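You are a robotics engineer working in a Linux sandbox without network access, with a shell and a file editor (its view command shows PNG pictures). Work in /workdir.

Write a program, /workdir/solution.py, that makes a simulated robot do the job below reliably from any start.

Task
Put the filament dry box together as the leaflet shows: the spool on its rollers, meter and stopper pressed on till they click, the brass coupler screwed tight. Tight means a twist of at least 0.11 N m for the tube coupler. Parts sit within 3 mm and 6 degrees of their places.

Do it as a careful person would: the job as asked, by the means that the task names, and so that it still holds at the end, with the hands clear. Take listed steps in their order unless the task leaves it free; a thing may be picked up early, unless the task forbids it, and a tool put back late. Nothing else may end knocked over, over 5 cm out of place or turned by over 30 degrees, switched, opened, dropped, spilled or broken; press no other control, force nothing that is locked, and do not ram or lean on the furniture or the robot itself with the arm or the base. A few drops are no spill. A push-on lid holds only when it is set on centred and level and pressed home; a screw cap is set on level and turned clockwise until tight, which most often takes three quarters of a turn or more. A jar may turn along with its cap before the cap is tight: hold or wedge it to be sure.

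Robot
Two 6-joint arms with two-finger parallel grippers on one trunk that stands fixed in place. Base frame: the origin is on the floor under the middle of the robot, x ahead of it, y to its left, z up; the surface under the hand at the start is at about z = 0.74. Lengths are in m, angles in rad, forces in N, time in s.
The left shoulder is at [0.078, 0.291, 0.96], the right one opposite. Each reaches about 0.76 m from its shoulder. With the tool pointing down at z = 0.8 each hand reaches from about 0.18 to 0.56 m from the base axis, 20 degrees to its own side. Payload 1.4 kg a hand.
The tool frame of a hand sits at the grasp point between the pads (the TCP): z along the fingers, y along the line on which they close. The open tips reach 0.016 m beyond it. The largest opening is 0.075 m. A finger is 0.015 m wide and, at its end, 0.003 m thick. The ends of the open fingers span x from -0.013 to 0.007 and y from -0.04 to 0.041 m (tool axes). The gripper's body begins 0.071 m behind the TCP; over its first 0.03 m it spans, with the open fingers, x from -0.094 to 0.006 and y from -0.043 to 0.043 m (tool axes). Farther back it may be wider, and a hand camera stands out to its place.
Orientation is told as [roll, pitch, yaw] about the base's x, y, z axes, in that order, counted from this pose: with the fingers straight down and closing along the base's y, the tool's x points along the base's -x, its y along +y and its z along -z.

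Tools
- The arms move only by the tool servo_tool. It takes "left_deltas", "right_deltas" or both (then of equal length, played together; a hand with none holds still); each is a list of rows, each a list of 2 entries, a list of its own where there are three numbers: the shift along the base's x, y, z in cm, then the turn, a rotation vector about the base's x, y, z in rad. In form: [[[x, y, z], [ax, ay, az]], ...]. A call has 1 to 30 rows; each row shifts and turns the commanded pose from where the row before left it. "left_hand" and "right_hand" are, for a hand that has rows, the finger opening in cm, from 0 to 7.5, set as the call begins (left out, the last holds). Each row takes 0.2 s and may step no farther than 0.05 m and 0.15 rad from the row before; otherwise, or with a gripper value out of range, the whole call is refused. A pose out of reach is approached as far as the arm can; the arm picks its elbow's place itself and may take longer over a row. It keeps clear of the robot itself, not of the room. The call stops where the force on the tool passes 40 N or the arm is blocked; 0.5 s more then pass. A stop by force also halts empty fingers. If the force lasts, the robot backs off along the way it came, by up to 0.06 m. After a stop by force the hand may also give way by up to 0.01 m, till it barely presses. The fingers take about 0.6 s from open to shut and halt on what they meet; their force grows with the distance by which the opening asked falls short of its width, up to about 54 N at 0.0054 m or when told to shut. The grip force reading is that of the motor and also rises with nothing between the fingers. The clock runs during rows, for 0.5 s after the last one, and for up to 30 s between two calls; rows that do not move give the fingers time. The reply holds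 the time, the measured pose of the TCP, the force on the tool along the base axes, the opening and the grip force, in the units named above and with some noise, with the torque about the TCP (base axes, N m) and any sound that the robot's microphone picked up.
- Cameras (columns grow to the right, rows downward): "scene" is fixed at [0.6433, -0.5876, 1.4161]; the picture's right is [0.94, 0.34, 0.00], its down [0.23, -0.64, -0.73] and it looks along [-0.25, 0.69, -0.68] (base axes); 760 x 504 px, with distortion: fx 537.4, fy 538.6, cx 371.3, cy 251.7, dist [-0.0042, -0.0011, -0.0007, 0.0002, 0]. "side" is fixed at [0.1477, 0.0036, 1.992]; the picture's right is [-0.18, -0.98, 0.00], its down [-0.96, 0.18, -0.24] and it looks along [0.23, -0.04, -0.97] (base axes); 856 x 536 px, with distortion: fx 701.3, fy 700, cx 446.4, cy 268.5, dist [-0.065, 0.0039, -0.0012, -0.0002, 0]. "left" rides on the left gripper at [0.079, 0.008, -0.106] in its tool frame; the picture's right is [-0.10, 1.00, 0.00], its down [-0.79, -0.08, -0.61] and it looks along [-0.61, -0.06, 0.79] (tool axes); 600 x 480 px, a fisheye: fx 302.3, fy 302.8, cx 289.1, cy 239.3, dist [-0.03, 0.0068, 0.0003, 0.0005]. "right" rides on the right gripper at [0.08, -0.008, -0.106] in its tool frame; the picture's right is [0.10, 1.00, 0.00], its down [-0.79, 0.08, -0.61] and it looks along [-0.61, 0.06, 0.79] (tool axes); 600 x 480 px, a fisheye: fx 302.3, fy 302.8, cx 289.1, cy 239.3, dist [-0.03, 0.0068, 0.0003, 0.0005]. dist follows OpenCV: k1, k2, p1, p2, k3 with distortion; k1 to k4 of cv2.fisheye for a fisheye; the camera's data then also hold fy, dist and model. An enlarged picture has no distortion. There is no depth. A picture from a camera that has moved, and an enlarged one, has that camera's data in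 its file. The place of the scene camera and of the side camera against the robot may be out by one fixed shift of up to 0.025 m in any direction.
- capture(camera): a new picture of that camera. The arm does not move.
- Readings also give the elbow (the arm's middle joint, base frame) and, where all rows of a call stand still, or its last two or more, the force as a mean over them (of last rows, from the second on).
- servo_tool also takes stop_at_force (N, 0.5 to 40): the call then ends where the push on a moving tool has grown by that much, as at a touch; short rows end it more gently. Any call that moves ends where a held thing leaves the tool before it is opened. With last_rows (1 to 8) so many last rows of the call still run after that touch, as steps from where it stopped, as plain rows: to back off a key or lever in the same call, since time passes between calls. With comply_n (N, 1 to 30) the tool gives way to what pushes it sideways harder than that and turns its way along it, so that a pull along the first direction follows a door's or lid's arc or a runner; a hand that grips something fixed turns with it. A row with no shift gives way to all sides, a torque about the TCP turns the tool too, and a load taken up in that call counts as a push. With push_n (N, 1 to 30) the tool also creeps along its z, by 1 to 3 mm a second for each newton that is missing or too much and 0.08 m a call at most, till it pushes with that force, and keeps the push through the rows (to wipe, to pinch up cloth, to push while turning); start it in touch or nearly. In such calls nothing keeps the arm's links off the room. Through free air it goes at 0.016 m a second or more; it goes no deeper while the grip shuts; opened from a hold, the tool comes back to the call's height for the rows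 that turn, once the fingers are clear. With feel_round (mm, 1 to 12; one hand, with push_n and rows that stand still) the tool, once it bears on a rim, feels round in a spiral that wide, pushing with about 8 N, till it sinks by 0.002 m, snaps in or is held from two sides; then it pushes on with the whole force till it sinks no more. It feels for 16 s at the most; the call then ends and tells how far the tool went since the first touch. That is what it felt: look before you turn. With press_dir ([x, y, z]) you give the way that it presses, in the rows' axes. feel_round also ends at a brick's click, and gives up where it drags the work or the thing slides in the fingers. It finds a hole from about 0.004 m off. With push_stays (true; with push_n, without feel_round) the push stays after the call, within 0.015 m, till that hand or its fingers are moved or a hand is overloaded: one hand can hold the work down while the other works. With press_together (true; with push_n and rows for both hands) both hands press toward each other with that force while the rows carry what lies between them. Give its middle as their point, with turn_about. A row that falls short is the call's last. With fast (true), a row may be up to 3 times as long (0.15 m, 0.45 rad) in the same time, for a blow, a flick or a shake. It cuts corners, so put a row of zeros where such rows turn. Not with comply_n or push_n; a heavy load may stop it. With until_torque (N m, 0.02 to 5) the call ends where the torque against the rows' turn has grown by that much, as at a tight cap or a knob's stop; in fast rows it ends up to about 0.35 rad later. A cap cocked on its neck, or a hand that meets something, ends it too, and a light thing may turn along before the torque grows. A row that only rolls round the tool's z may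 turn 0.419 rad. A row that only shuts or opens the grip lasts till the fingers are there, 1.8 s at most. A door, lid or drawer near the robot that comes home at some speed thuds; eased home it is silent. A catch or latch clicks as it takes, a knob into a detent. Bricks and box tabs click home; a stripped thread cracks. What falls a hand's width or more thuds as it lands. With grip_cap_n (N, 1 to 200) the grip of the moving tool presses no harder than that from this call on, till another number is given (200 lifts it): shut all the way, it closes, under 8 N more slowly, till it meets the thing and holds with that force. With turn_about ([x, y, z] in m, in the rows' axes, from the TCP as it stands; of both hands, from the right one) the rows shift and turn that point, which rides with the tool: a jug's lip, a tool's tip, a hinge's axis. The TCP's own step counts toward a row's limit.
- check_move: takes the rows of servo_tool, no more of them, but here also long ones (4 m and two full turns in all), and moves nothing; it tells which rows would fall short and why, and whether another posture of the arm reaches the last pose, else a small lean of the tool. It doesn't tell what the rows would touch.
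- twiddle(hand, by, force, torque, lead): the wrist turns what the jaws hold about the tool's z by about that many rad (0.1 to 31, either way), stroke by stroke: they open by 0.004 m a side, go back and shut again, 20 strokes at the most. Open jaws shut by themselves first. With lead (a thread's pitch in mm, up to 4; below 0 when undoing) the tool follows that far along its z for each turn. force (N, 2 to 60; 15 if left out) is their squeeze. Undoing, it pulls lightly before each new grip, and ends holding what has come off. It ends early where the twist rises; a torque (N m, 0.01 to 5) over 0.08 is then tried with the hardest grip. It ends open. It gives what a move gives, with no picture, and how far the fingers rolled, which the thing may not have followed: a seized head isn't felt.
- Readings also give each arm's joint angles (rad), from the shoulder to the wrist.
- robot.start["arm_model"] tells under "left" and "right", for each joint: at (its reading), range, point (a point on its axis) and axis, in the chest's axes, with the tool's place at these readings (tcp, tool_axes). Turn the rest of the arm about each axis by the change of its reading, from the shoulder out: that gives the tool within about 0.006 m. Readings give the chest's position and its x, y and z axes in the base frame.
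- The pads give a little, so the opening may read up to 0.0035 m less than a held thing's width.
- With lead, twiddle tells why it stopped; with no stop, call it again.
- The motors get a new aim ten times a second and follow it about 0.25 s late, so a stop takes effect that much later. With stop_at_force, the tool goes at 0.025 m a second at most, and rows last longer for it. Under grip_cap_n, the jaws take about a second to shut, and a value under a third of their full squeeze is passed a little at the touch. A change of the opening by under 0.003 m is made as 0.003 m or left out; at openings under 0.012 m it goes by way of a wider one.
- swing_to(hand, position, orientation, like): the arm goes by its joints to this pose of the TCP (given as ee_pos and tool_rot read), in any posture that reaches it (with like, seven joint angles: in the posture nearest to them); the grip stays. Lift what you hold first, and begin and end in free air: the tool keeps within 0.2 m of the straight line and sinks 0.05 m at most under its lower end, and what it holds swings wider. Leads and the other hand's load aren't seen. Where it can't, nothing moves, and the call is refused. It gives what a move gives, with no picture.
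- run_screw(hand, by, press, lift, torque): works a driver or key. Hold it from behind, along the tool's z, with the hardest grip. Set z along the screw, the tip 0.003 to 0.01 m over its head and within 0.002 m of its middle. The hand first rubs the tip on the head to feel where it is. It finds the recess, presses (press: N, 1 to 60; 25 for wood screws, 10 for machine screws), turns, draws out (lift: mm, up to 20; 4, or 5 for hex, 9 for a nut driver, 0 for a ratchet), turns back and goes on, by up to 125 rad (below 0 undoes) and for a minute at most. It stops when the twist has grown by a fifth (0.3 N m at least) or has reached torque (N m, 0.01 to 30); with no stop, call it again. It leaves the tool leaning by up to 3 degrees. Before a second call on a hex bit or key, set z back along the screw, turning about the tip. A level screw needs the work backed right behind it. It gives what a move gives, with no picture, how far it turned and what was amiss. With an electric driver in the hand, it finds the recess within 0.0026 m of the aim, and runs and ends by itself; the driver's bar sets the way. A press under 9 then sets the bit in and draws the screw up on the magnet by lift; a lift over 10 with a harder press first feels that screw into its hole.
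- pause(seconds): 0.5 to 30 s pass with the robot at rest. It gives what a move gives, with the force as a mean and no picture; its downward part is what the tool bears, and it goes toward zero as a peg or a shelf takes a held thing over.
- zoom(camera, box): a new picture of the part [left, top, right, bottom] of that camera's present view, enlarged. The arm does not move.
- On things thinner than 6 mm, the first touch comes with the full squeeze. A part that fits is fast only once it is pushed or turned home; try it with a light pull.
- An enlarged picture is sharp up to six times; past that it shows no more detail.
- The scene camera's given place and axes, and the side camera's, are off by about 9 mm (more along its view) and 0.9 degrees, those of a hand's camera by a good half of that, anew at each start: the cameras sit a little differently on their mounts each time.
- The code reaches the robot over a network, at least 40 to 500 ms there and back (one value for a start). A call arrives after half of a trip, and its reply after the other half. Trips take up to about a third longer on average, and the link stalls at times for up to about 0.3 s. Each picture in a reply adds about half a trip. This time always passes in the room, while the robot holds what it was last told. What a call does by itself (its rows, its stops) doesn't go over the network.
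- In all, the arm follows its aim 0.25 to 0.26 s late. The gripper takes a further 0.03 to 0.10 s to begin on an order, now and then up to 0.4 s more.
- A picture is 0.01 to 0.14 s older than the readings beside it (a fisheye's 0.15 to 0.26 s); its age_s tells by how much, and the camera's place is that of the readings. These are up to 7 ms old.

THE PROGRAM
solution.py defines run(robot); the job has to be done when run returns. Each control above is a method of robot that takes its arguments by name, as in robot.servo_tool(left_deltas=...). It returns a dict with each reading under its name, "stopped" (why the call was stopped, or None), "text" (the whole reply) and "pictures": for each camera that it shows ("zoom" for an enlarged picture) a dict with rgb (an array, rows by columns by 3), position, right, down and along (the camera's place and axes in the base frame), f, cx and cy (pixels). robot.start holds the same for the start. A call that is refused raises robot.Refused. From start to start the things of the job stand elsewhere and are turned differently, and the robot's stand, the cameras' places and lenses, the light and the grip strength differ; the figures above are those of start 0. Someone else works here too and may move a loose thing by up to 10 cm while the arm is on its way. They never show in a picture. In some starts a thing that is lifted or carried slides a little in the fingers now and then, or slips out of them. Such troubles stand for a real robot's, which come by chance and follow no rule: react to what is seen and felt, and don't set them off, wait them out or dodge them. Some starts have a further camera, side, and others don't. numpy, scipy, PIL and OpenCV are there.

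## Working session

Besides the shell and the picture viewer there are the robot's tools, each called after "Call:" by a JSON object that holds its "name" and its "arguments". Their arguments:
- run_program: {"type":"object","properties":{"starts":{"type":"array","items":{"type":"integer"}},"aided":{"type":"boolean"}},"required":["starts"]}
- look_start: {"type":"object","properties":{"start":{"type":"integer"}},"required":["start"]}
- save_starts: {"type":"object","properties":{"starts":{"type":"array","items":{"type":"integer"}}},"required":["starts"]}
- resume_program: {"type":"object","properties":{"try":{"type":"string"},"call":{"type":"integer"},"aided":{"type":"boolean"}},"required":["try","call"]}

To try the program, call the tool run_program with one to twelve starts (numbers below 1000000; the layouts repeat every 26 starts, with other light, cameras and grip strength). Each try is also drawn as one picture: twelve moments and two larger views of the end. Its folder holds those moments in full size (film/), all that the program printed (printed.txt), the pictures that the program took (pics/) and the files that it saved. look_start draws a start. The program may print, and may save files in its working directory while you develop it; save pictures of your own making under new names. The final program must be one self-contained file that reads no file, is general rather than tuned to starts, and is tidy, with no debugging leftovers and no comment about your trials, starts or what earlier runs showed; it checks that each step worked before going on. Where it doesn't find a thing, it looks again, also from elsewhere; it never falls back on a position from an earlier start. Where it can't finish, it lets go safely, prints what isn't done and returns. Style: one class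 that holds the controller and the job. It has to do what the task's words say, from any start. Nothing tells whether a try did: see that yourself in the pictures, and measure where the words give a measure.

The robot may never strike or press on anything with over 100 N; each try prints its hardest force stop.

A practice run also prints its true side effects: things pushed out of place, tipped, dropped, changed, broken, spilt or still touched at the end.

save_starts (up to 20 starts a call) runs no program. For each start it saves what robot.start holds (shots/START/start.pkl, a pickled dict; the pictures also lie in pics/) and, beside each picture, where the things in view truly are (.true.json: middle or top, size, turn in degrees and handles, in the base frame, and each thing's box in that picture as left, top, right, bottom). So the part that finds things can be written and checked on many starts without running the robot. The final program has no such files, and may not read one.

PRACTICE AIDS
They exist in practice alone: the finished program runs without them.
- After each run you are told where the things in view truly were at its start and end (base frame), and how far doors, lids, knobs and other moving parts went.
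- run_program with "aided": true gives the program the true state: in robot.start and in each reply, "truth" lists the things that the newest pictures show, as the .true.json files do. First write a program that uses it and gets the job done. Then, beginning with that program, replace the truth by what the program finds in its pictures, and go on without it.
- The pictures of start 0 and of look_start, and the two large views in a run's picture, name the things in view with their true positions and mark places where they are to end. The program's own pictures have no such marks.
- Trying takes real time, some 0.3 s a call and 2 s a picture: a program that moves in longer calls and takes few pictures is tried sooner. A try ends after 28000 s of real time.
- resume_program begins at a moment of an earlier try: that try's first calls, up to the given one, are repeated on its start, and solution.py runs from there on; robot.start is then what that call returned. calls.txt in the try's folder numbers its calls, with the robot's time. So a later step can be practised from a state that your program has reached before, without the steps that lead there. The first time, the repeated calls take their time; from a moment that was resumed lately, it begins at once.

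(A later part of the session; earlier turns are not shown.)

```bash
cd /workdir && cat src/i_hands.py
```

```text
    # ------------------------------------------------------------ choosing a grasp

    def effort(self, arm, tools, openings, solids, rise, margin=0.06):
        """Cost of each tool pose for coming in along the fingers and for lifting from there; inf where it can't be.

        Postures like those in which something has gone wrong cost more.
        """
        stops = [tools, tools @ shift(-Z * 0.02), tools @ shift(-Z * STANDOFF), shift(Z * rise / 2) @ tools, shift(Z * rise) @ tools]
        joints = joints_for(arm, np.array(stops))
        rooms, gap = joint_room(joints), np.full(len(tools), -1.0)
        for opening in np.unique(openings):
            chosen = (rooms.min(0) > margin) & (openings == opening) & (tools[:, 2, 2] < 0.1)
            if chosen.any():
                gaps = arm_clearance(arm, joints[:, chosen].reshape(-1, 6), hand_balls(opening), solids)
                gap[chosen] = gaps.reshape(len(stops), -1).min(0)
        cost = np.full(len(tools), np.inf)
        good = gap > (margin - 0.06) / 15
        eyes, spots = (stops[2][good] @ arm.mount)[:, :3, 3], tools[good, :3, 3]
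        blind = 0.8 * ~in_sight(eyes, spots + Z * 0.015, solids) + 3 * ~in_sight(eyes, spots - Z * 0.02, BODY)
        tilt = np.arccos(np.clip(-tools[good, 2, 2], -1, 1))
        cost[good] = (tilt ** 2 + 10 * np.maximum(tilt - 0.88, 0) + 2 * tools[good, 2, 1] ** 2 + blind
                      + 4 * np.maximum(0.25 - rooms[0, good], 0) + 5 * np.maximum(0.16 - rooms.min(0)[good], 0)
                      + 120 * np.maximum(0.006 - gap[good], 0) + np.maximum(1.2 - joints[0, good, 2], 0)
                      + sum(np.exp(-length((joints[0, good] - mishap) / 0.4) ** 2) for mishap in arm.mishaps))
        return cost

    def best_turns(self, arm, thing, frames, grips, stage, solids, margin=0.06):
        """For each grip, the least cost of having a part so in one of some frames, and the pose that has it.

        stage is "take", "seat" or "screw". Screwing costs less where the hand can turn on for long.
        """
        poses = np.concatenate([frame @ thing.kind.turns for frame in frames])
        tools = poses[None] @ grips.tools[:, None]
        openings = np.minimum(grips.widths + SPARE / (2 if stage == "seat" else 1), OPEN)
        rise = {"seat": thing.kind.looks[0], "screw": 0.005}.get(stage, max(LIFT, self.depth_in_seat(thing, frames[0])))
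        costs = self.effort(arm, tools.reshape(-1, 4, 4), np.repeat(openings, len(poses)), solids, rise, margin)
        costs = costs.reshape(tools.shape[:2])
        if stage == "screw":
            steps = np.cumprod([np.isfinite(np.roll(costs, k, 1)) for k in range(1, STROKE + 1)], 0).sum(0)
            costs = np.where(steps > 1, costs + STROKE / np.maximum(steps, 1), np.inf)
        return costs.min(1), poses[costs.argmin(1)]

    def depth_in_seat(self, thing, frame):
        """How far a part in some pose has to go up to be clear of its seat."""
        offsets = [(frame - seat)[:3, 3] for seat in self.free_seats(thing)[1]]
        return max([0] + [thing.kind.looks[0] - offset[2] for offset in offsets if length(offset[:2]) < 0.04 and offset[2] > -0.03])

    def access(self, thing, frames, stage):
        """For each arm and each grip of a part, the cost of having it so in one of some frames, and the best pose."""
        both = [self.best_turns(arm, thing, frames, thing.kind.grips, stage, self.obstacles(thing)) for arm in self.arms]
        return Record(costs=np.array([costs for costs, _ in both]) + thing.kind.grips.costs / 2, poses=[poses for _, poses in both])

    def grounded(self, thing, frame=None):
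        """A thing's pose, or another one for it, raised if it would reach into what it lies on."""
        frame = thing.pose if frame is None else frame
        corners = carry(frame, thing.kind.shape.corners)
        return shift(Z * np.clip(np.max(np.where(self.on_board(corners), BOARD, TABLE) - corners[:, 2]), 0, 0.008)) @ frame

    def on_board(self, points, border=0.002):
        return (np.abs(carry(inverse(self.board.pose), points)[..., :2]) < self.board.kind.solids[0].half[:2] - border).all(-1)

    def joined(self, thing, taking, setting, carrier):
        """The cheapest way to take a part and to set it down with one grip."""
        costs = taking.costs + setting.costs
        arm, k = np.unravel_index(costs.argmin(), costs.shape)
        return Record(thing=thing, arm=self.arms[arm], cost=costs[arm, k], width=thing.kind.grips.widths[k], carrier=carrier,
                      grip=inverse(self.grounded(thing)) @ taking.poses[arm][k] @ thing.kind.grips.tools[k],
                      seat=inverse(carrier.pose) @ setting.poses[arm][k])

    def places_aside(self, thing, *avoided, targets=HANDY):
        """Poses in which a part can stand on bare places of the board, near some targets but away from some things.

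        Where any place will do, it may also stay the way that it lies, and its ends may hang over the board's edge.
        """
        spots = carry(self.board.pose, block(np.arange(-0.27, 0.28, 0.015), np.arange(-0.135, 0.14, 0.015), (0.006,)))
        solids = self.obstacles(thing)[len(FURNITURE) + len(self.unseen) + 1:] + BODY
        apart = np.min([length(spots - other.pose[:3, 3]) for other in (self.things["base"], *avoided)], 0)
        places, rests, face = [], thing.kind.stands, np.abs(thing.pose[2, :3]).argmax()
        if targets is ALL_OVER and abs(thing.pose[2, face]) > np.cos(25 * DEG):
            down = swing(thing.pose[:3, face] * np.sign(thing.pose[2, face]), Z) if face < 2 else np.eye(3)
            rests = rests + yawed(45, 360, pose(down @ thing.pose[:3, :3]))
        for rest in rests:
            middle = carry(rest, thing.kind.shape.centre)
            rest = shift(-np.r_[middle[:2], carry(rest, thing.kind.shape.corners)[:, 2].min()]) @ rest
            centres, radii = carry(rest, thing.kind.balls[:, :3]), thing.kind.balls[:, 3]
            outline, low = spots[:, None] + centres * [1, 1, 0] + Z * 0.008, centres[:, 2] - radii < 0.01
            low &= length(centres[:, :2]) < (0.04 if targets is ALL_OVER else 1)
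            room = np.min([(distance_to(solid, outline) - radii).min(1) for solid in solids], 0)
            usable = (room > 0.015) & self.on_board(outline[:, low], radii[low, None] + 0.004).all(1)
            for target in targets:
                merit = np.minimum(room, 0.06) + 0.5 * np.minimum(apart, 0.17) - 0.1 * len(targets) * length(spots[:, :2] - target)
                place = shift(spots[np.where(usable, merit, -9).argmax()]) @ rest
                if usable.any() and not any(np.allclose(place, other, atol=0.04) for other in places):
                    places.append(place)
        return places

    def handy_seats(self, thing):
        """The free seats of a part; the hood's only the way round in which the coupler will be easy enough to turn."""
        seats, coupler, costs = self.free_seats(thing)[1], self.things["coupler"], []
        if thing.name != "hood":
            return seats
        for seat in seats:
            with self.supposing({"hood": seat}):
                costs.append(self.access(coupler, self.free_seats(coupler)[1], "screw").costs.min())
        return [seat for seat, cost in zip(seats, costs) if cost <= max(min(costs) + 0.2, HARD_TO_TURN)]

    def own_move(self, thing, targets):
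        """The cheapest way to start a part toward its seat: straight there, or to a place where it can be grasped anew."""
        carrier, seats = self.free_seats(thing)[0], self.handy_seats(thing)
        if thing.kind is UPSET_METER:      # it has to lie face up first
            carrier, seats = self.board, [place for place in self.places_aside(thing, targets=targets) if place[2, 2] > 0.7]
        taking, seating = self.access(thing, [self.grounded(thing)], "take"), self.access(thing, seats, "seat")
        plans = [self.joined(thing, taking, seating, carrier)]
        if plans[0].cost > 1.5 * DETOUR and np.isfinite(taking.costs.min() + seating.costs.min()):
            stages = [self.access(thing, [place], "take") for place in self.places_aside(thing, targets=targets)
                      if length(between(place, thing.pose) * np.repeat([1, 0.1], 3)) > 0.03]
            onward = [(stage.costs + seating.costs).min() + DETOUR for stage in stages]
            for stage, cost in zip(stages, onward):
                plans.append(self.joined(thing, taking, stage, self.board))
                plans[-1].cost += min(cost, *((stage.costs + other.costs).min() + DETOUR + rest for other, rest in zip(stages, onward)))
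        return cheapest(plans)

    @contextlib.contextmanager
    def supposing(self, poses):
        """Plan as if some things had other poses, given by their names."""
        real = {name: self.things[name].pose for name in poses}
        for name in poses:
            self.things[name].pose = poses[name]
        try:
            yield
        finally:
            for name in poses:
                self.things[name].pose = real[name]

    def cost_if(self, thing, poses, targets=HANDY):
        with self.supposing(poses):
            return self.own_move(thing, targets).cost

    def making_way(self, other, thing, poses, targets=HANDY):
        """The move of a loose part to the place where it best lets a part be fitted, with some poses supposed by then."""
        taking = self.access(other, [self.grounded(other)], "take")
        places = self.places_aside(other, thing, other, targets=targets) if np.isfinite(taking.costs.min()) else []
        plans = sorted((self.joined(other, taking, self.access(other, [place], "take"), self.board) for place in places),
                       key=lambda plan: plan.cost)[:8]
        for plan in plans:
            if np.isfinite(plan.cost):
                plan.cost += self.cost_if(thing, {**poses, other.name: self.board.pose @ plan.seat}, targets)
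        return cheapest(plans)

    def clearing(self, thing, targets):
        """A move that takes one of one or two loose parts out of the way of another."""
        ends = [frame[:2, 3] for frame in (thing.pose, *self.free_seats(thing)[1])]
        near = [other for other in self.things.values() if other is not thing and other.kind.name in SEATS and other.carrier is None
                and length(ends - other.pose[:2, 3]).min() < 0.15 + other.kind.size / 2]
        for count in (1, 2):
            plans = []
            for group in itertools.combinations(near, count):
                gone = {other.name: shift(-Z) @ other.pose for other in group}
                if np.isfinite(self.cost_if(thing, gone, targets)):
                    plans += [self.making_way(other, thing, gone, targets) for other in group]
            if np.isfinite(cheapest(plans).cost):
                break
        return cheapest(plans)

    def fetching(self):
        """A move that takes a small part out from behind the base, if the finished box would be badly in its way."""
        finished = {name: self.free_seats(self.things[name])[1][0] for name in PARTS if name not in FASTENED}
        hood_seats = self.handy_seats(self.things["hood"])
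        for thing in (self.things[name] for name in FASTENED):
            later = min(self.cost_if(thing, {**finished, "hood": seat}) for seat in hood_seats)
            if later > DETOUR:
                plan = self.making_way(thing, thing, finished)
                if plan.cost + DETOUR / 2 < later:
                    return plan
        return cheapest([])

    def plan(self, thing):
        """The next move that brings a part nearer to being home."""
        if thing.carrier:
            gripping = self.access(thing, [thing.pose], "screw")
            ways = [lambda: self.joined(thing, gripping, gripping, thing.carrier)]
        else:
            ways = [self.fetching] * (thing.name not in FASTENED)
            ways += [functools.partial(way, thing, targets) for targets in (HANDY, ALL_OVER) for way in (self.own_move, self.clearing)]
        for way in ways:
            plan = way()
            if np.isfinite(plan.cost):
                return plan
        raise self.missing(thing, "can't be grasped as it seems to lie")

    # ------------------------------------------------------------ taking and setting down

    def grasp(self, plan):
        """Shut the fingers on a part as planned."""
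        arm, thing = plan.arm, plan.thing
        self.choose(arm)
        self.travel(arm, joints_for(arm, self.grounded(thing) @ plan.grip @ shift(-Z * STANDOFF)), min(plan.width + SPARE, OPEN))
        if not self.examine(arm, thing):
            raise Trouble(f"the {thing.name} lies otherwise than it seemed")
        arm.engaged = True
        self.glide(arm, thing.pose @ plan.grip @ shift(-Z * 0.022))
        self.settle(arm, thing.pose @ plan.grip @ shift(-Z * 0.022), within=(2 * MM, 4 * MM, 0.04), tries=3)
        self.glide(arm, thing.pose @ plan.grip, 0.006, fine=True)
        self.refit(thing, self.close_up(arm, thing), (0.0015, 0.03))
        self.settle(arm, thing.pose @ plan.grip, within=(1.8 * MM, 1.5 * MM, 0.05), tries=5)
        self.clasp(arm, thing, plan.width, plan.grip)

    def lift(self, arm):
        depth = self.depth_in_seat(arm.held, arm.held.pose)
        self.back_off(arm, Z * (depth if depth > 0.005 else LIFT))
        arm.engaged = False
        self.check_hold(arm)

    def clasp(self, arm, thing, width, grip):
        """Shut the fingers on a part: the pads centre it and turn it square to their faces."""
        self.grip(arm, 0, grip_cap_n=thing.kind.squeeze)
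        if abs(arm.opening - width + MM) > 4 * MM:
            raise self.missing(thing, "was missed by the fingers")
        seen, planned = inverse(true_tool(arm)) @ thing.pose, inverse(grip)
        square = pose(swing(seen[:3, :3] @ planned[1, :3], Y)) @ shift(-PAD) @ seen
        arm.held, arm.width, arm.load, arm.origin = thing, arm.opening, thing.kind.weight, true_tool(arm)
        arm.grasp = shift(PAD + Y * (planned[1, 3] - square[1, 3])) @ square

    def check_hold(self, arm):
        """See how the part sits in the fingers now: it can slide between the pads and swivel on them, a heavy one far."""
        thing = arm.held
        view = self.close_up(arm, thing)
        tool = true_tool(arm, view.joints)
        for swivel in (0, *FAR_SWIVELS * (thing.kind.weight > 1)):
            grasp, lever = shift(PAD) @ spin(Y * swivel) @ shift(-PAD) @ arm.grasp, np.eye(6)
            lever[:3, 3:] = np.cross(np.eye(3), grasp[:3, 3] - PAD).T
            motions = (np.kron(np.eye(2), tool[:3, :3]) @ lever)[:, [0, 2, 1, 3, 4, 5]]
            slides = np.r_[np.outer([0, 0.005, 0.01, 0.015], -motions[2, :2]), 0.004 * ring(6)]
            steps = np.c_[slides, [0] * 4 + [0.15, -0.15] * 3] @ motions[:, [0, 1, 4]].T
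            found = self.best_fit(thing, view, tool @ grasp, motions * [0.0015, 0.0015, 0.0005, 0.01, 0.03, 0.015],
                                  motions * [0.003, 0.003, 0.0005, 0.015, 0.1, 0.02], steps, 3, PLAIN)
            if found.support >= (1.5 * SURE if swivel else SURE):
                arm.grasp, thing.pose = inverse(tool) @ found.pose, found.pose
                return

    def pose_for(self, arm, frames, stage):
        """Of some frames and their like, the one that the held part can best be brought to; aside it may be askew."""
        for swivel in [0] * bool(frames) + [-ASKEW, ASKEW] * (bool(frames) and stage == "take"):
            tool = inverse(arm.grasp) @ shift(PAD) @ spin(Y * swivel) @ shift(-PAD)
            held = Record(tools=tool[None], widths=np.array([arm.width]))
            costs, poses = self.best_turns(arm, arm.held, frames, held, stage, self.obstacles(), 0.012)
            if np.isfinite(costs[0]):
                return self.grounded(arm.held, poses[0] @ tool @ arm.grasp)
        raise NoWay(f"the {arm.held.name} can't be set down from this grasp")

    @staticmethod
    def over(arm, frame, height):
        """The tool's pose that holds its part at a height over a frame."""
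        return shift(Z * height) @ frame @ inverse(arm.grasp)

    def compare(self, arm, carrier, seat):
        """Look at the held part and at its seat."""
        self.check_hold(arm)
        view = self.look_at(arm, (carrier.pose @ seat)[:3, 3], 0.05 + arm.held.kind.size / 3)
        if not self.track(carrier, view) and not arm.engaged:
            raise self.missing(carrier)

    @staticmethod
    def foot_of(arm):
        """The middle of the held part's lowest level, in the tool frame."""
        thing = arm.held
        middle = carry(thing.pose, thing.kind.shape.centre)
        return carry(inverse(true_tool(arm)), np.r_[middle[:2], carry(thing.pose, thing.kind.shape.corners)[:, 2].min()])

    def height_over(self, arm, frame):
        return arm.held.pose[2, 3] - frame[2, 3]

    def dip(self, arm, carrier, seat):
        """Line the held part up just over its seat's rim till the pictures show it so, and take it just under the rim.

        That last move is made by the shoulder alone, which keeps it on course.
        """
        rim = arm.held.kind.rim
        for tolerance in np.array([0.7, 0.9, 0.9, 1.1, 1.3, 1.5]) * MM:
            self.compare(arm, carrier, seat)
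            foot = self.foot_of(arm)
            fall = tool_slopes(arm, arm.joints, carry(true_tool(arm), foot))[:3, 1]
            hover = shift(fall / fall[2] * HOVER) @ self.over(arm, carrier.pose @ seat, rim)
            if not self.settle(arm, hover, foot, (tolerance, 2.5 * MM, 0.04), 5, fall):
                break
        step = (rim - 0.003 - self.height_over(arm, carrier.pose @ seat)) / fall[2]
        self.drive(arm, arm.joints + np.outer([0.5, 1], np.eye(6)[1] * step), fine=True, free=False)

    def lower(self, arm, frame, beyond=0.004):
        """Let the held part down toward a frame in short steps, till it is there or bears on something."""
        withheld = 0
        while withheld < np.clip(self.height_over(arm, frame), 0.003, 0.006):
            before = self.height_over(arm, frame)
            step = min(0.006, before + beyond)
            if step < 0.003:
                break
            with contextlib.suppress(NoWay):
                self.glide(arm, self.over(arm, frame, before - step), 0.0031, fine=True, free=False)
            withheld = max(0, withheld + 0.8 * step - before + self.height_over(arm, frame))

    def bear_down(self, arm):
        """Press straight down with the fingertips, harder and harder, till something snaps in."""
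        start, lead = true_tool(arm), np.zeros(6)
        for force in PRESSING:
            if "snap" in self.heard:
                break
            sunk = (carry(true_tool(arm), TIPS) - carry(start, TIPS)) * Z
            joints = joints_for(arm, shift(sunk) @ start)
            lead = lead + 0.5 * (joints - arm.joints)
            goal = joints + lead + self.give(arm, joints, TIPS, -Z * force)
            with contextlib.suppress(Bump):
                self.send(arm, [*strides(arm.command, goal, 0.002 * force), goal, goal])

    def release(self, arm, spare=SPARE / 2):
        """Let go without a jolt, and draw the hand back."""
        arm.load = 0.0
        self.relax(arm)
        arm.held = None
        self.grip(arm, arm.opening + spare)
        self.back_off(arm, -true_tool(arm)[:3, 2] * STANDOFF)
        arm.engaged = False

    def back_off(self, arm, step):
        """Shift the tool by as much of a step as the arm can."""
        for share in (1, 0.75, 0.5, 0.25):
            with contextlib.suppress(NoWay):
                return self.glide(arm, shift(step * share) @ true_tool(arm), 0.006)

    def put_aside(self, arm, place):
        """Stand the held part on a place."""
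        thing = arm.held
        self.travel(arm, joints_for(arm, self.over(arm, place, max(LIFT, self.depth_in_seat(thing, place)))))
        self.check_hold(arm)
        self.glide(arm, self.over(arm, place, 0.008), 0.006)
        self.lower(arm, place, 0.01)
        self.release(arm, SPARE)
        self.examine(arm, thing)
```

```bash
cd /workdir && cat src/h_survey.py; cat dev/pm.py dev/lg.sh dev/build.sh
```

```text
    def others(self, *things):
        """The shapes and poses of all things but some."""
        return [(other.kind.shape, other.pose) for other in self.things.values() if all(other is not thing for thing in things)]

    def move(self, thing, motion):
        """Note that a thing has moved, and so the parts that sit on it."""
        for each in self.things.values():
            if each is thing or rides_on(each, thing):
                each.pose = nudged(np.eye(4), between(np.eye(4), motion @ each.pose))

    def shift_to(self, thing, frame):
        """Note a new pose of a thing. A seated hood takes the base along."""
        if thing.name == "hood" and thing.carrier:
            self.move(thing.carrier, footprint(frame) @ inverse(footprint(thing.pose)))
        self.move(thing, frame @ inverse(thing.pose))

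    def close_up(self, arm, thing, margin=0.012):
        model = thing.kind.shape
        return self.look_at(arm, carry(thing.pose, model.centre), 0.42 * length(model.high - model.low) + margin)

    def best_fit(self, thing, view, start, likely, possible, steps, reach, enough):
        """Fit a thing's shape to a view. While its support is not enough, it is also tried from some steps away,
        and such a fit is taken if it explains clearly more of the picture.

        likely and possible are the errors of the pose to start from, each as six columns of small motions.
        """
        attempt = functools.partial(fit, thing.kind.shape, views=[view], count=int(400 + 5000 * thing.kind.size), others=self.others(thing))
        best = attempt(start, spread=likely @ likely.T, reaches=[each for each in (6, 4, 3, 2, 1, 0.7, 0.5) if each <= reach])
        to_beat = 1.15 * best.explained + 0.006
        for step in steps:
            if best.support < enough and best.seen > GLIMPSE:
                other = attempt(nudged(start, step), spread=possible @ possible.T, reaches=(reach + 4, 4, 2, 1, 0.7, 0.5))
                merit = other.explained / (1 + 1.5 * length(between(start, other.pose)[3:]))
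                if merit > to_beat and other.seen > GLIMPSE:
                    best, to_beat = other, merit
        return best

    def refit(self, thing, view, spread=(0.003, 0.04), least=SURE):
        """Refine a thing's pose from one view; returns False if the view shows that it is not there."""
        start, likely, possible = thing.pose, np.repeat(spread, 3), np.repeat((0.005, min(0.1, 0.006 / thing.kind.size)), 3)
        if is_level(thing):
            start = standing(top_of(thing), heading(start)) @ shift(-Z * thing.kind.shape.high[2])
            likely[3:5] = possible[3:5] = OFF_LEVEL
        steps = np.c_[1.6 * ring(8), self.random.normal(size=(8, 4)) * [0.4, 1, 1, 1]] * possible
        if thing.name == "hood" and thing.carrier is None:      # its long edges fit wherever it lies along them
            steps = np.r_[np.outer([-0.03, -0.015, 0.015, 0.03], np.r_[start[:3, 0], 0, 0, 0]), steps]
        found = self.best_fit(thing, view, start, np.diag(likely), np.diag(possible), steps, 6, CLEAR)
        if found.support >= least:
            self.shift_to(thing, found.pose)
        return found.support >= least or found.seen <= GLIMPSE

    def track(self, carrier, view):
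        """Refit a thing that should have stayed in its place and may be largely hidden."""
        return self.refit(carrier, view, (0.002, 0.01), 0.7 * SURE)

    # ------------------------------------------------------------ finding things

    def viewpoints(self, arm, points, distances, count=2500):
        """Random free postures in which the hand's camera looks down at one of the points, with the camera's poses."""
        draw = self.random.uniform
        targets = points[self.random.integers(len(points), size=count)]
        bearing = np.arctan2(targets[:, 1] - arm.foot[1, 3], targets[:, 0] - arm.foot[0, 3])
        tools = (spins(Z, bearing) @ spins(Y, draw(-0.8, 0.3, count)) @ spins(X, draw(-0.4, 0.4, count))
                 @ spins(Z, draw(-1.9, 1.9, count)) @ spin(Y * np.pi))
        rays = sight_lines(arm.lens, draw((0.3, 0.15), (0.7, 0.4), (count, 2)) * arm.size) * draw(*distances, (count, 1))
        tools[:, :3, 3] = targets - (tools[:, :3, :3] @ carry(arm.mount, rays)[..., None])[..., 0]
        joints = joints_for(arm, tools)
        good = (joint_room(joints) > 0.07) & (joints[:, 2] > 0.85) & (tools[:, 2, 3] > 0.83)
        good[good] = arm_clearance(arm, joints[good], self.balls_of(arm, OPEN), self.obstacles()) > PADDING
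        return joints[good], tools[good] @ arm.mount

    def sight_quality(self, arm, cameras, points):
        """For each camera pose, how well it shows each point: 0 if hidden, 1 from straight above at 0.3 m."""
        pixels = np.clip(project(arm.lens, carry_each(np.linalg.inv(cameras), points)), 0, arm.size - 1).astype(int)
        solids = [solid for solid in self.obstacles() if all(solid is not space for space in self.unseen)]
        offsets = cameras[:, None, :3, 3] - points
        steep = unit(offsets)[..., 2]
        return (arm.sight[pixels[..., 1], pixels[..., 0]] * in_sight(cameras[:, None, :3, 3], points, solids)
                * (steep > 0.6) * steep * 0.3 / length(offsets))

    def vantage(self, arm, spots, wanted, distances, bonus=None):
        """Go where the hand's camera best shows the wanted spots; returns how much each is wanted after that."""
        joints, cameras = self.viewpoints(arm, spots[wanted > 0.3 * np.median(wanted)], distances)
        quality = self.sight_quality(arm, cameras, spots)
        gain = quality @ wanted
        gain = gain / max(gain.max(initial=0), 1e-9) - 0.1 * np.abs(joints - arm.joints).max(1)
        for best in np.argsort(-gain - (bonus(joints, cameras) if bonus else 0))[:5]:
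            with contextlib.suppress(NoWay):
                self.travel(arm, joints[best], OPEN)
                return wanted * (1 - 0.6 * np.minimum(quality[best], 1))
        raise NoWay(f"no place for the {arm.name} hand to look from")

    def survey(self):
        """Look over the table with both hands, learn the arms' errors from the base, and find the things.

        Parts that are not found for sure are noted as lost.
        """
        spots, wanted = spots_in(np.array([[0.19, -0.55], [0.7, 0.41]]), 0.05), 1.0
        for arm in self.arms[::-1]:
            self.choose(arm)
            arm.sight = cv2.erode(open_sight(self.picture(arm)), np.ones((25, 25)), borderValue=0)
            own_side, own_fingers, support = np.where(spots[:, 1] * arm.side > -0.17, 1, 0.05), [], 0
            for step in range(12):
                known = [s.joints for s in self.sightings if s.arm is arm]
                if len(known) >= 6 and step >= 7:
                    break
                bonus = functools.partial(self.new_look_at_base, arm, known) if len(known) < 6 else None
                wanted = self.vantage(arm, spots, wanted * own_side, (0.33, 0.47), bonus) / own_side
                if step < 2 or step < 5 and support < CLEAR:
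                    own_fingers.append(self.look_at(arm, true_tool(arm)[:3, 3], 0.05))
                    support = self.sight_fingers(arm, own_fingers)
                self.views.append(self.picture(arm))
                self.sight_base(self.views[-1])
                self.views[-1].blurs.clear()
            self.park(arm)
            self.views = [self.posed(view) for view in self.views]
            sure = self.identify("hood")
        doubtful = ["hood"] * (not sure) + [name for name in SEARCH_ORDER if not self.identify(name) and name in PARTS]
        if "base" not in self.things or "board" not in self.things:
            raise Trouble("the base and its board were not found")
        self.board, self.unseen, self.views = self.things.pop("board"), [], []
        self.lost = [self.things.setdefault(name, new_thing(name, shift(-Z) @ self.board.pose)) for name in doubtful]

    def new_look_at_base(self, arm, known, joints, cameras):
        """What it is worth to see the base from postures unlike the known ones."""
        base = self.things.get("base")
        outline = carry(base.pose if base else standing([0.46, -0.04, BOARD]), block((-0.1, 0.1), (-0.05, 0.05), (0.031,)))
        novelty = np.min([length((joints - q) * [2, 1, 1, 1, 2, 0.6]) for q in known] + [np.full(len(joints), 1.5)], 0)
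        return self.sight_quality(arm, cameras, outline).all(1) * (0.3 + 0.5 * novelty)

    def identify(self, name):
        """Take the best candidate in the survey's views for a thing; returns whether it is a good one."""
        kind = KINDS[name.split()[0]]
        self.things.pop(name, None)
        found = candidates(kind, self.views, WORK_AREA, [TABLE + 0.003 * (kind.size < LARGE)], self.things.values())
        if found:
            self.things[name] = new_thing(name, found[0].pose)
            self.orient(self.things[name], self.views)
        return bool(found) and found[0].score > 0.7 * LIKELY

    def orient(self, thing, views):
        """Tell how a part lies that looks much the same in several ways."""
        if thing.name not in ("hood", *FASTENED) or thing.carrier and thing.name != "hood":
            return
        views, before = best_views(views, carry(thing.pose, thing.kind.core), self.others(thing), 5), thing.pose
        attempt = functools.partial(fit, thing.kind.shape, views=views, spread=np.repeat([0.002, 0.002 / thing.kind.size], 3),
                                    reaches=(5, 3, 2, 1), count=int(150 + 4000 * thing.kind.size), others=self.others(thing))
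        if thing.name in FASTENED:
            rests = [standing(thing.pose[:3, 3], yaw * DEG) @ tilt for tilt, yaws in thing.kind.rests for yaw in yaws]
            best = max(map(attempt, rests), key=lambda found: found.explained)
            if best.explained > 1.1 * attempt(thing.pose).explained + 0.004:
                thing.pose = best.pose @ spin(X * np.pi * (thing.name in PRESSED and best.pose[:3, 2] @ before[:3, 2] < -0.7))
        if thing.name in PRESSED:
            thing.pose = thing.pose @ spin(X * np.pi * is_upside_down(thing, views))
        if thing.name == "meter":
            face_up = thing.pose[2, 2] > 0.7
            thing.kind = KINDS["meter"] if face_up else UPSET_METER
            thing.pose = thing.pose @ spin(Z * np.pi * (face_up and reads_upside_down(thing.pose, views)))
        elif thing.name == "hood" and not any(other.carrier is thing for other in self.things.values()):
            if attempt(thing.pose @ spin(Z * np.pi)).explained > 1.06 * attempt(thing.pose).explained:
                thing.pose = thing.pose @ spin(Z * np.pi)
        alike = thing.pose @ thing.kind.turns
        thing.pose = alike[length(turn_of(alike @ inverse(before))).argmin()]

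    def examine(self, arm, thing):
        """Have a close look at a loose part; returns whether it lies the way that it was thought to."""
        view, before = self.close_up(arm, thing, 0.02), thing.pose
        if not self.refit(thing, view, (0.004, 0.08)):
            raise self.missing(thing)
        self.orient(thing, [view])
        return length(between(before, thing.pose)[3:]) < 30 * DEG

    def study(self, thing):
        """Look along a small part that lies on its side, to tell its ends apart."""
        def end_on(_, cameras):
            shown = self.sight_quality(arm, cameras, spots).all(1)
            return 3 * shown * np.abs(unit(cameras[:, :3, 3] - thing.pose[:3, 3]) @ thing.pose[:3, 2])

        spots = thing.pose[:3, 3] + block((-0.02, 0.02), (-0.02, 0.02), (0.014,))
        for arm in self.nearest_first(thing.pose):
            with contextlib.suppress(NoWay):
                self.choose(arm)
                self.vantage(arm, spots, np.ones(len(spots)), (0.16, 0.28), end_on)
                return self.examine(arm, thing)

    def find(self, thing):
        """Look for a thing that isn't where it was. A base is known by what is on it."""
        hood, spool = self.things["hood"], self.things["spool"]
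        if thing.name != "base":
            self.search_for(thing, KINDS["fallen hood"] if thing is hood and hood.carrier is None else thing.kind)
        elif length(hood.pose[:2, 3] - thing.pose[:2, 3]) < 0.04:
            beneath = inverse(footprint(hood.pose)) @ footprint(thing.pose)
            self.search_for(hood, hood.kind)
            self.move(thing, footprint(hood.pose) @ beneath @ inverse(footprint(thing.pose)))
        else:
            self.search_for(thing, KINDS["loaded base"] if spool.carrier else thing.kind)

    def search_for(self, thing, kind):
        """Look for a thing of some appearance: round its last place first, then all over the table.

        It may have pushed loose parts aside, so those that the views don't show in their places are looked for as well.
        """
        place, views = thing.pose[:3, 3], []
        for radius, count in ((0.14, 4), (0.24, 4), (1, 10)):
            area = np.clip([place[:2] - radius, place[:2] + radius], *WORK_AREA)
            spots = spots_in(area, min(radius / 4, 0.05))
            wanted = 1 / (0.5 + length(spots[:, :2] - place[:2]) / radius)
            self.unseen = [upright_box(*area.T / MM, (700, (BOARD + min(kind.size, 0.175)) / MM))]
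            for arm in self.nearest_first(thing.pose)[:1 if radius < 0.2 else 2]:
                self.choose(arm)
                for _ in range(count if radius < 0.2 else count // 2):
                    wanted = self.vantage(arm, spots, wanted, (0.22, 0.33) if radius < 0.2 else (0.3, 0.45))
                    views.append(self.picture(arm))
            strays = [other for other in self.things.values() if other is not thing and other.name in PARTS and other.name != "hood"
                      and other.carrier is None and is_gone(other, views, self.others(other, thing))]
            if self.spot(thing, kind, views, area, strays):
                for k, stray in enumerate(strays):
                    self.spot(stray, stray.kind, views, area, strays[k:])
                self.unseen = []
                return
        raise Trouble(f"the {thing.name} was not found")

    def spot(self, thing, kind, views, area, strays):
        """Take a thing's pose from views that show it in an area, on the table or on other things; returns whether they do."""
        known = [other for other in self.things.values()
                 if all(other is not each for each in (thing, *strays)) and not rides_on(other, thing)]
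        tops = [carry(other.pose, other.kind.shape.corners)[:, 2].max() for other in known if other.kind.name != "leaflet"
                and length(other.pose[:2, 3] - np.clip(other.pose[:2, 3], *area)) < other.kind.size / 2]
        for top in (0, max(tops, default=0))[:1 if thing.name == "base" else 2]:
            found = candidates(kind, views, area, np.arange(TABLE + 0.003, max(top + 0.005, BOARD), 2.5 * kind.voxel), known)
            found = list(filter(is_likely, found))
            if found:
                keeps_way = thing.name == "base" or thing.name == "hood" and thing.carrier is not None
                turned_round = keeps_way and found[0].pose[:3, 0] @ thing.pose[:3, 0] < 0
                self.shift_to(thing, found[0].pose @ spin(Z * np.pi * turned_round))
                self.orient(thing, views)
                return True
        return False

    def sight_base(self, view):
        """Use a view of the base, where it shows well, to refine the calibration."""
        base, arm = self.things.get("base"), view.arm
        guesses = [base.pose] if base else []
        if not any(s.arm is arm for s in self.sightings):
            guesses += [g.pose for g in distinct(search(KINDS["base"], [view], WORK_AREA, [BOARD]), 0.04, 0.3)[:3]]
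        fits = [fit(SHAPES["base"], guess, [view], [0.03] * 3 + [0.1] * 3, (25, 15, 8, 4, 2, 1, 1)) for guess in guesses]
        found = max(fits, key=lambda f: f.support, default=None)
        if found is None or found.support < 0.42 or found.seen < 0.2:
            return found
        if base is None:
            base = self.things["base"] = new_thing("base", found.pose)
        if found.pose[:3, 0] @ base.pose[:3, 0] < 0:
            found.pose = found.pose @ spin(Z * np.pi)
        self.sightings.append(Record(arm=arm, joints=view.joints, from_camera=inverse(view.pose) @ found.pose))
        errors, base.pose = calibrate(self.arms, self.sightings, base.pose)
        for each, values in zip(self.arms, errors):
            each.errors = values
        return found
"""montage of a run's own pictures: pm.py folder first last [cols w] [zoom]"""
import sys,glob,os; sys.path.insert(0,'/workdir/dev')
from mont import mont
import cv2
a,b=map(int,sys.argv[2:4]); F=[f for f in sorted(glob.glob(sys.argv[1]+'/pics/*.png'),key=lambda f:int(os.path.basename(f).split('_')[0])) if a<=int(os.path.basename(f).split('_')[0])<=b and (len(sys.argv)<7 or sys.argv[6] in f)]
mont([cv2.imread(f)[...,::-1] for f in F],int(sys.argv[4]),int(sys.argv[5]),'/workdir/tmp/m.png',[os.path.basename(f)[:-4] for f in F])
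#!/bin/bash
# part of a log: dev/lg.sh 032 29 first last [width]
awk -v a=$3 -v b=$4 '{ if (match($0,/^\[[0-9]+ /)) n=substr($0,2,RLENGTH-2)+0; if (n>=a && n<=b) print }' runs/$1_start$2/log.txt | cut -c1-${5:-170} | head -${N:-70}
#!/bin/sh
# build the self-contained program
cat /workdir/src/[a-j]*.py > /workdir/tmp/final.py && python3 -c "
import ast;s=open('/workdir/tmp/final.py').read();ast.parse(s);print(len(s.split('\n')),'lines, widest',max(map(len,s.split('\n'))))"
```

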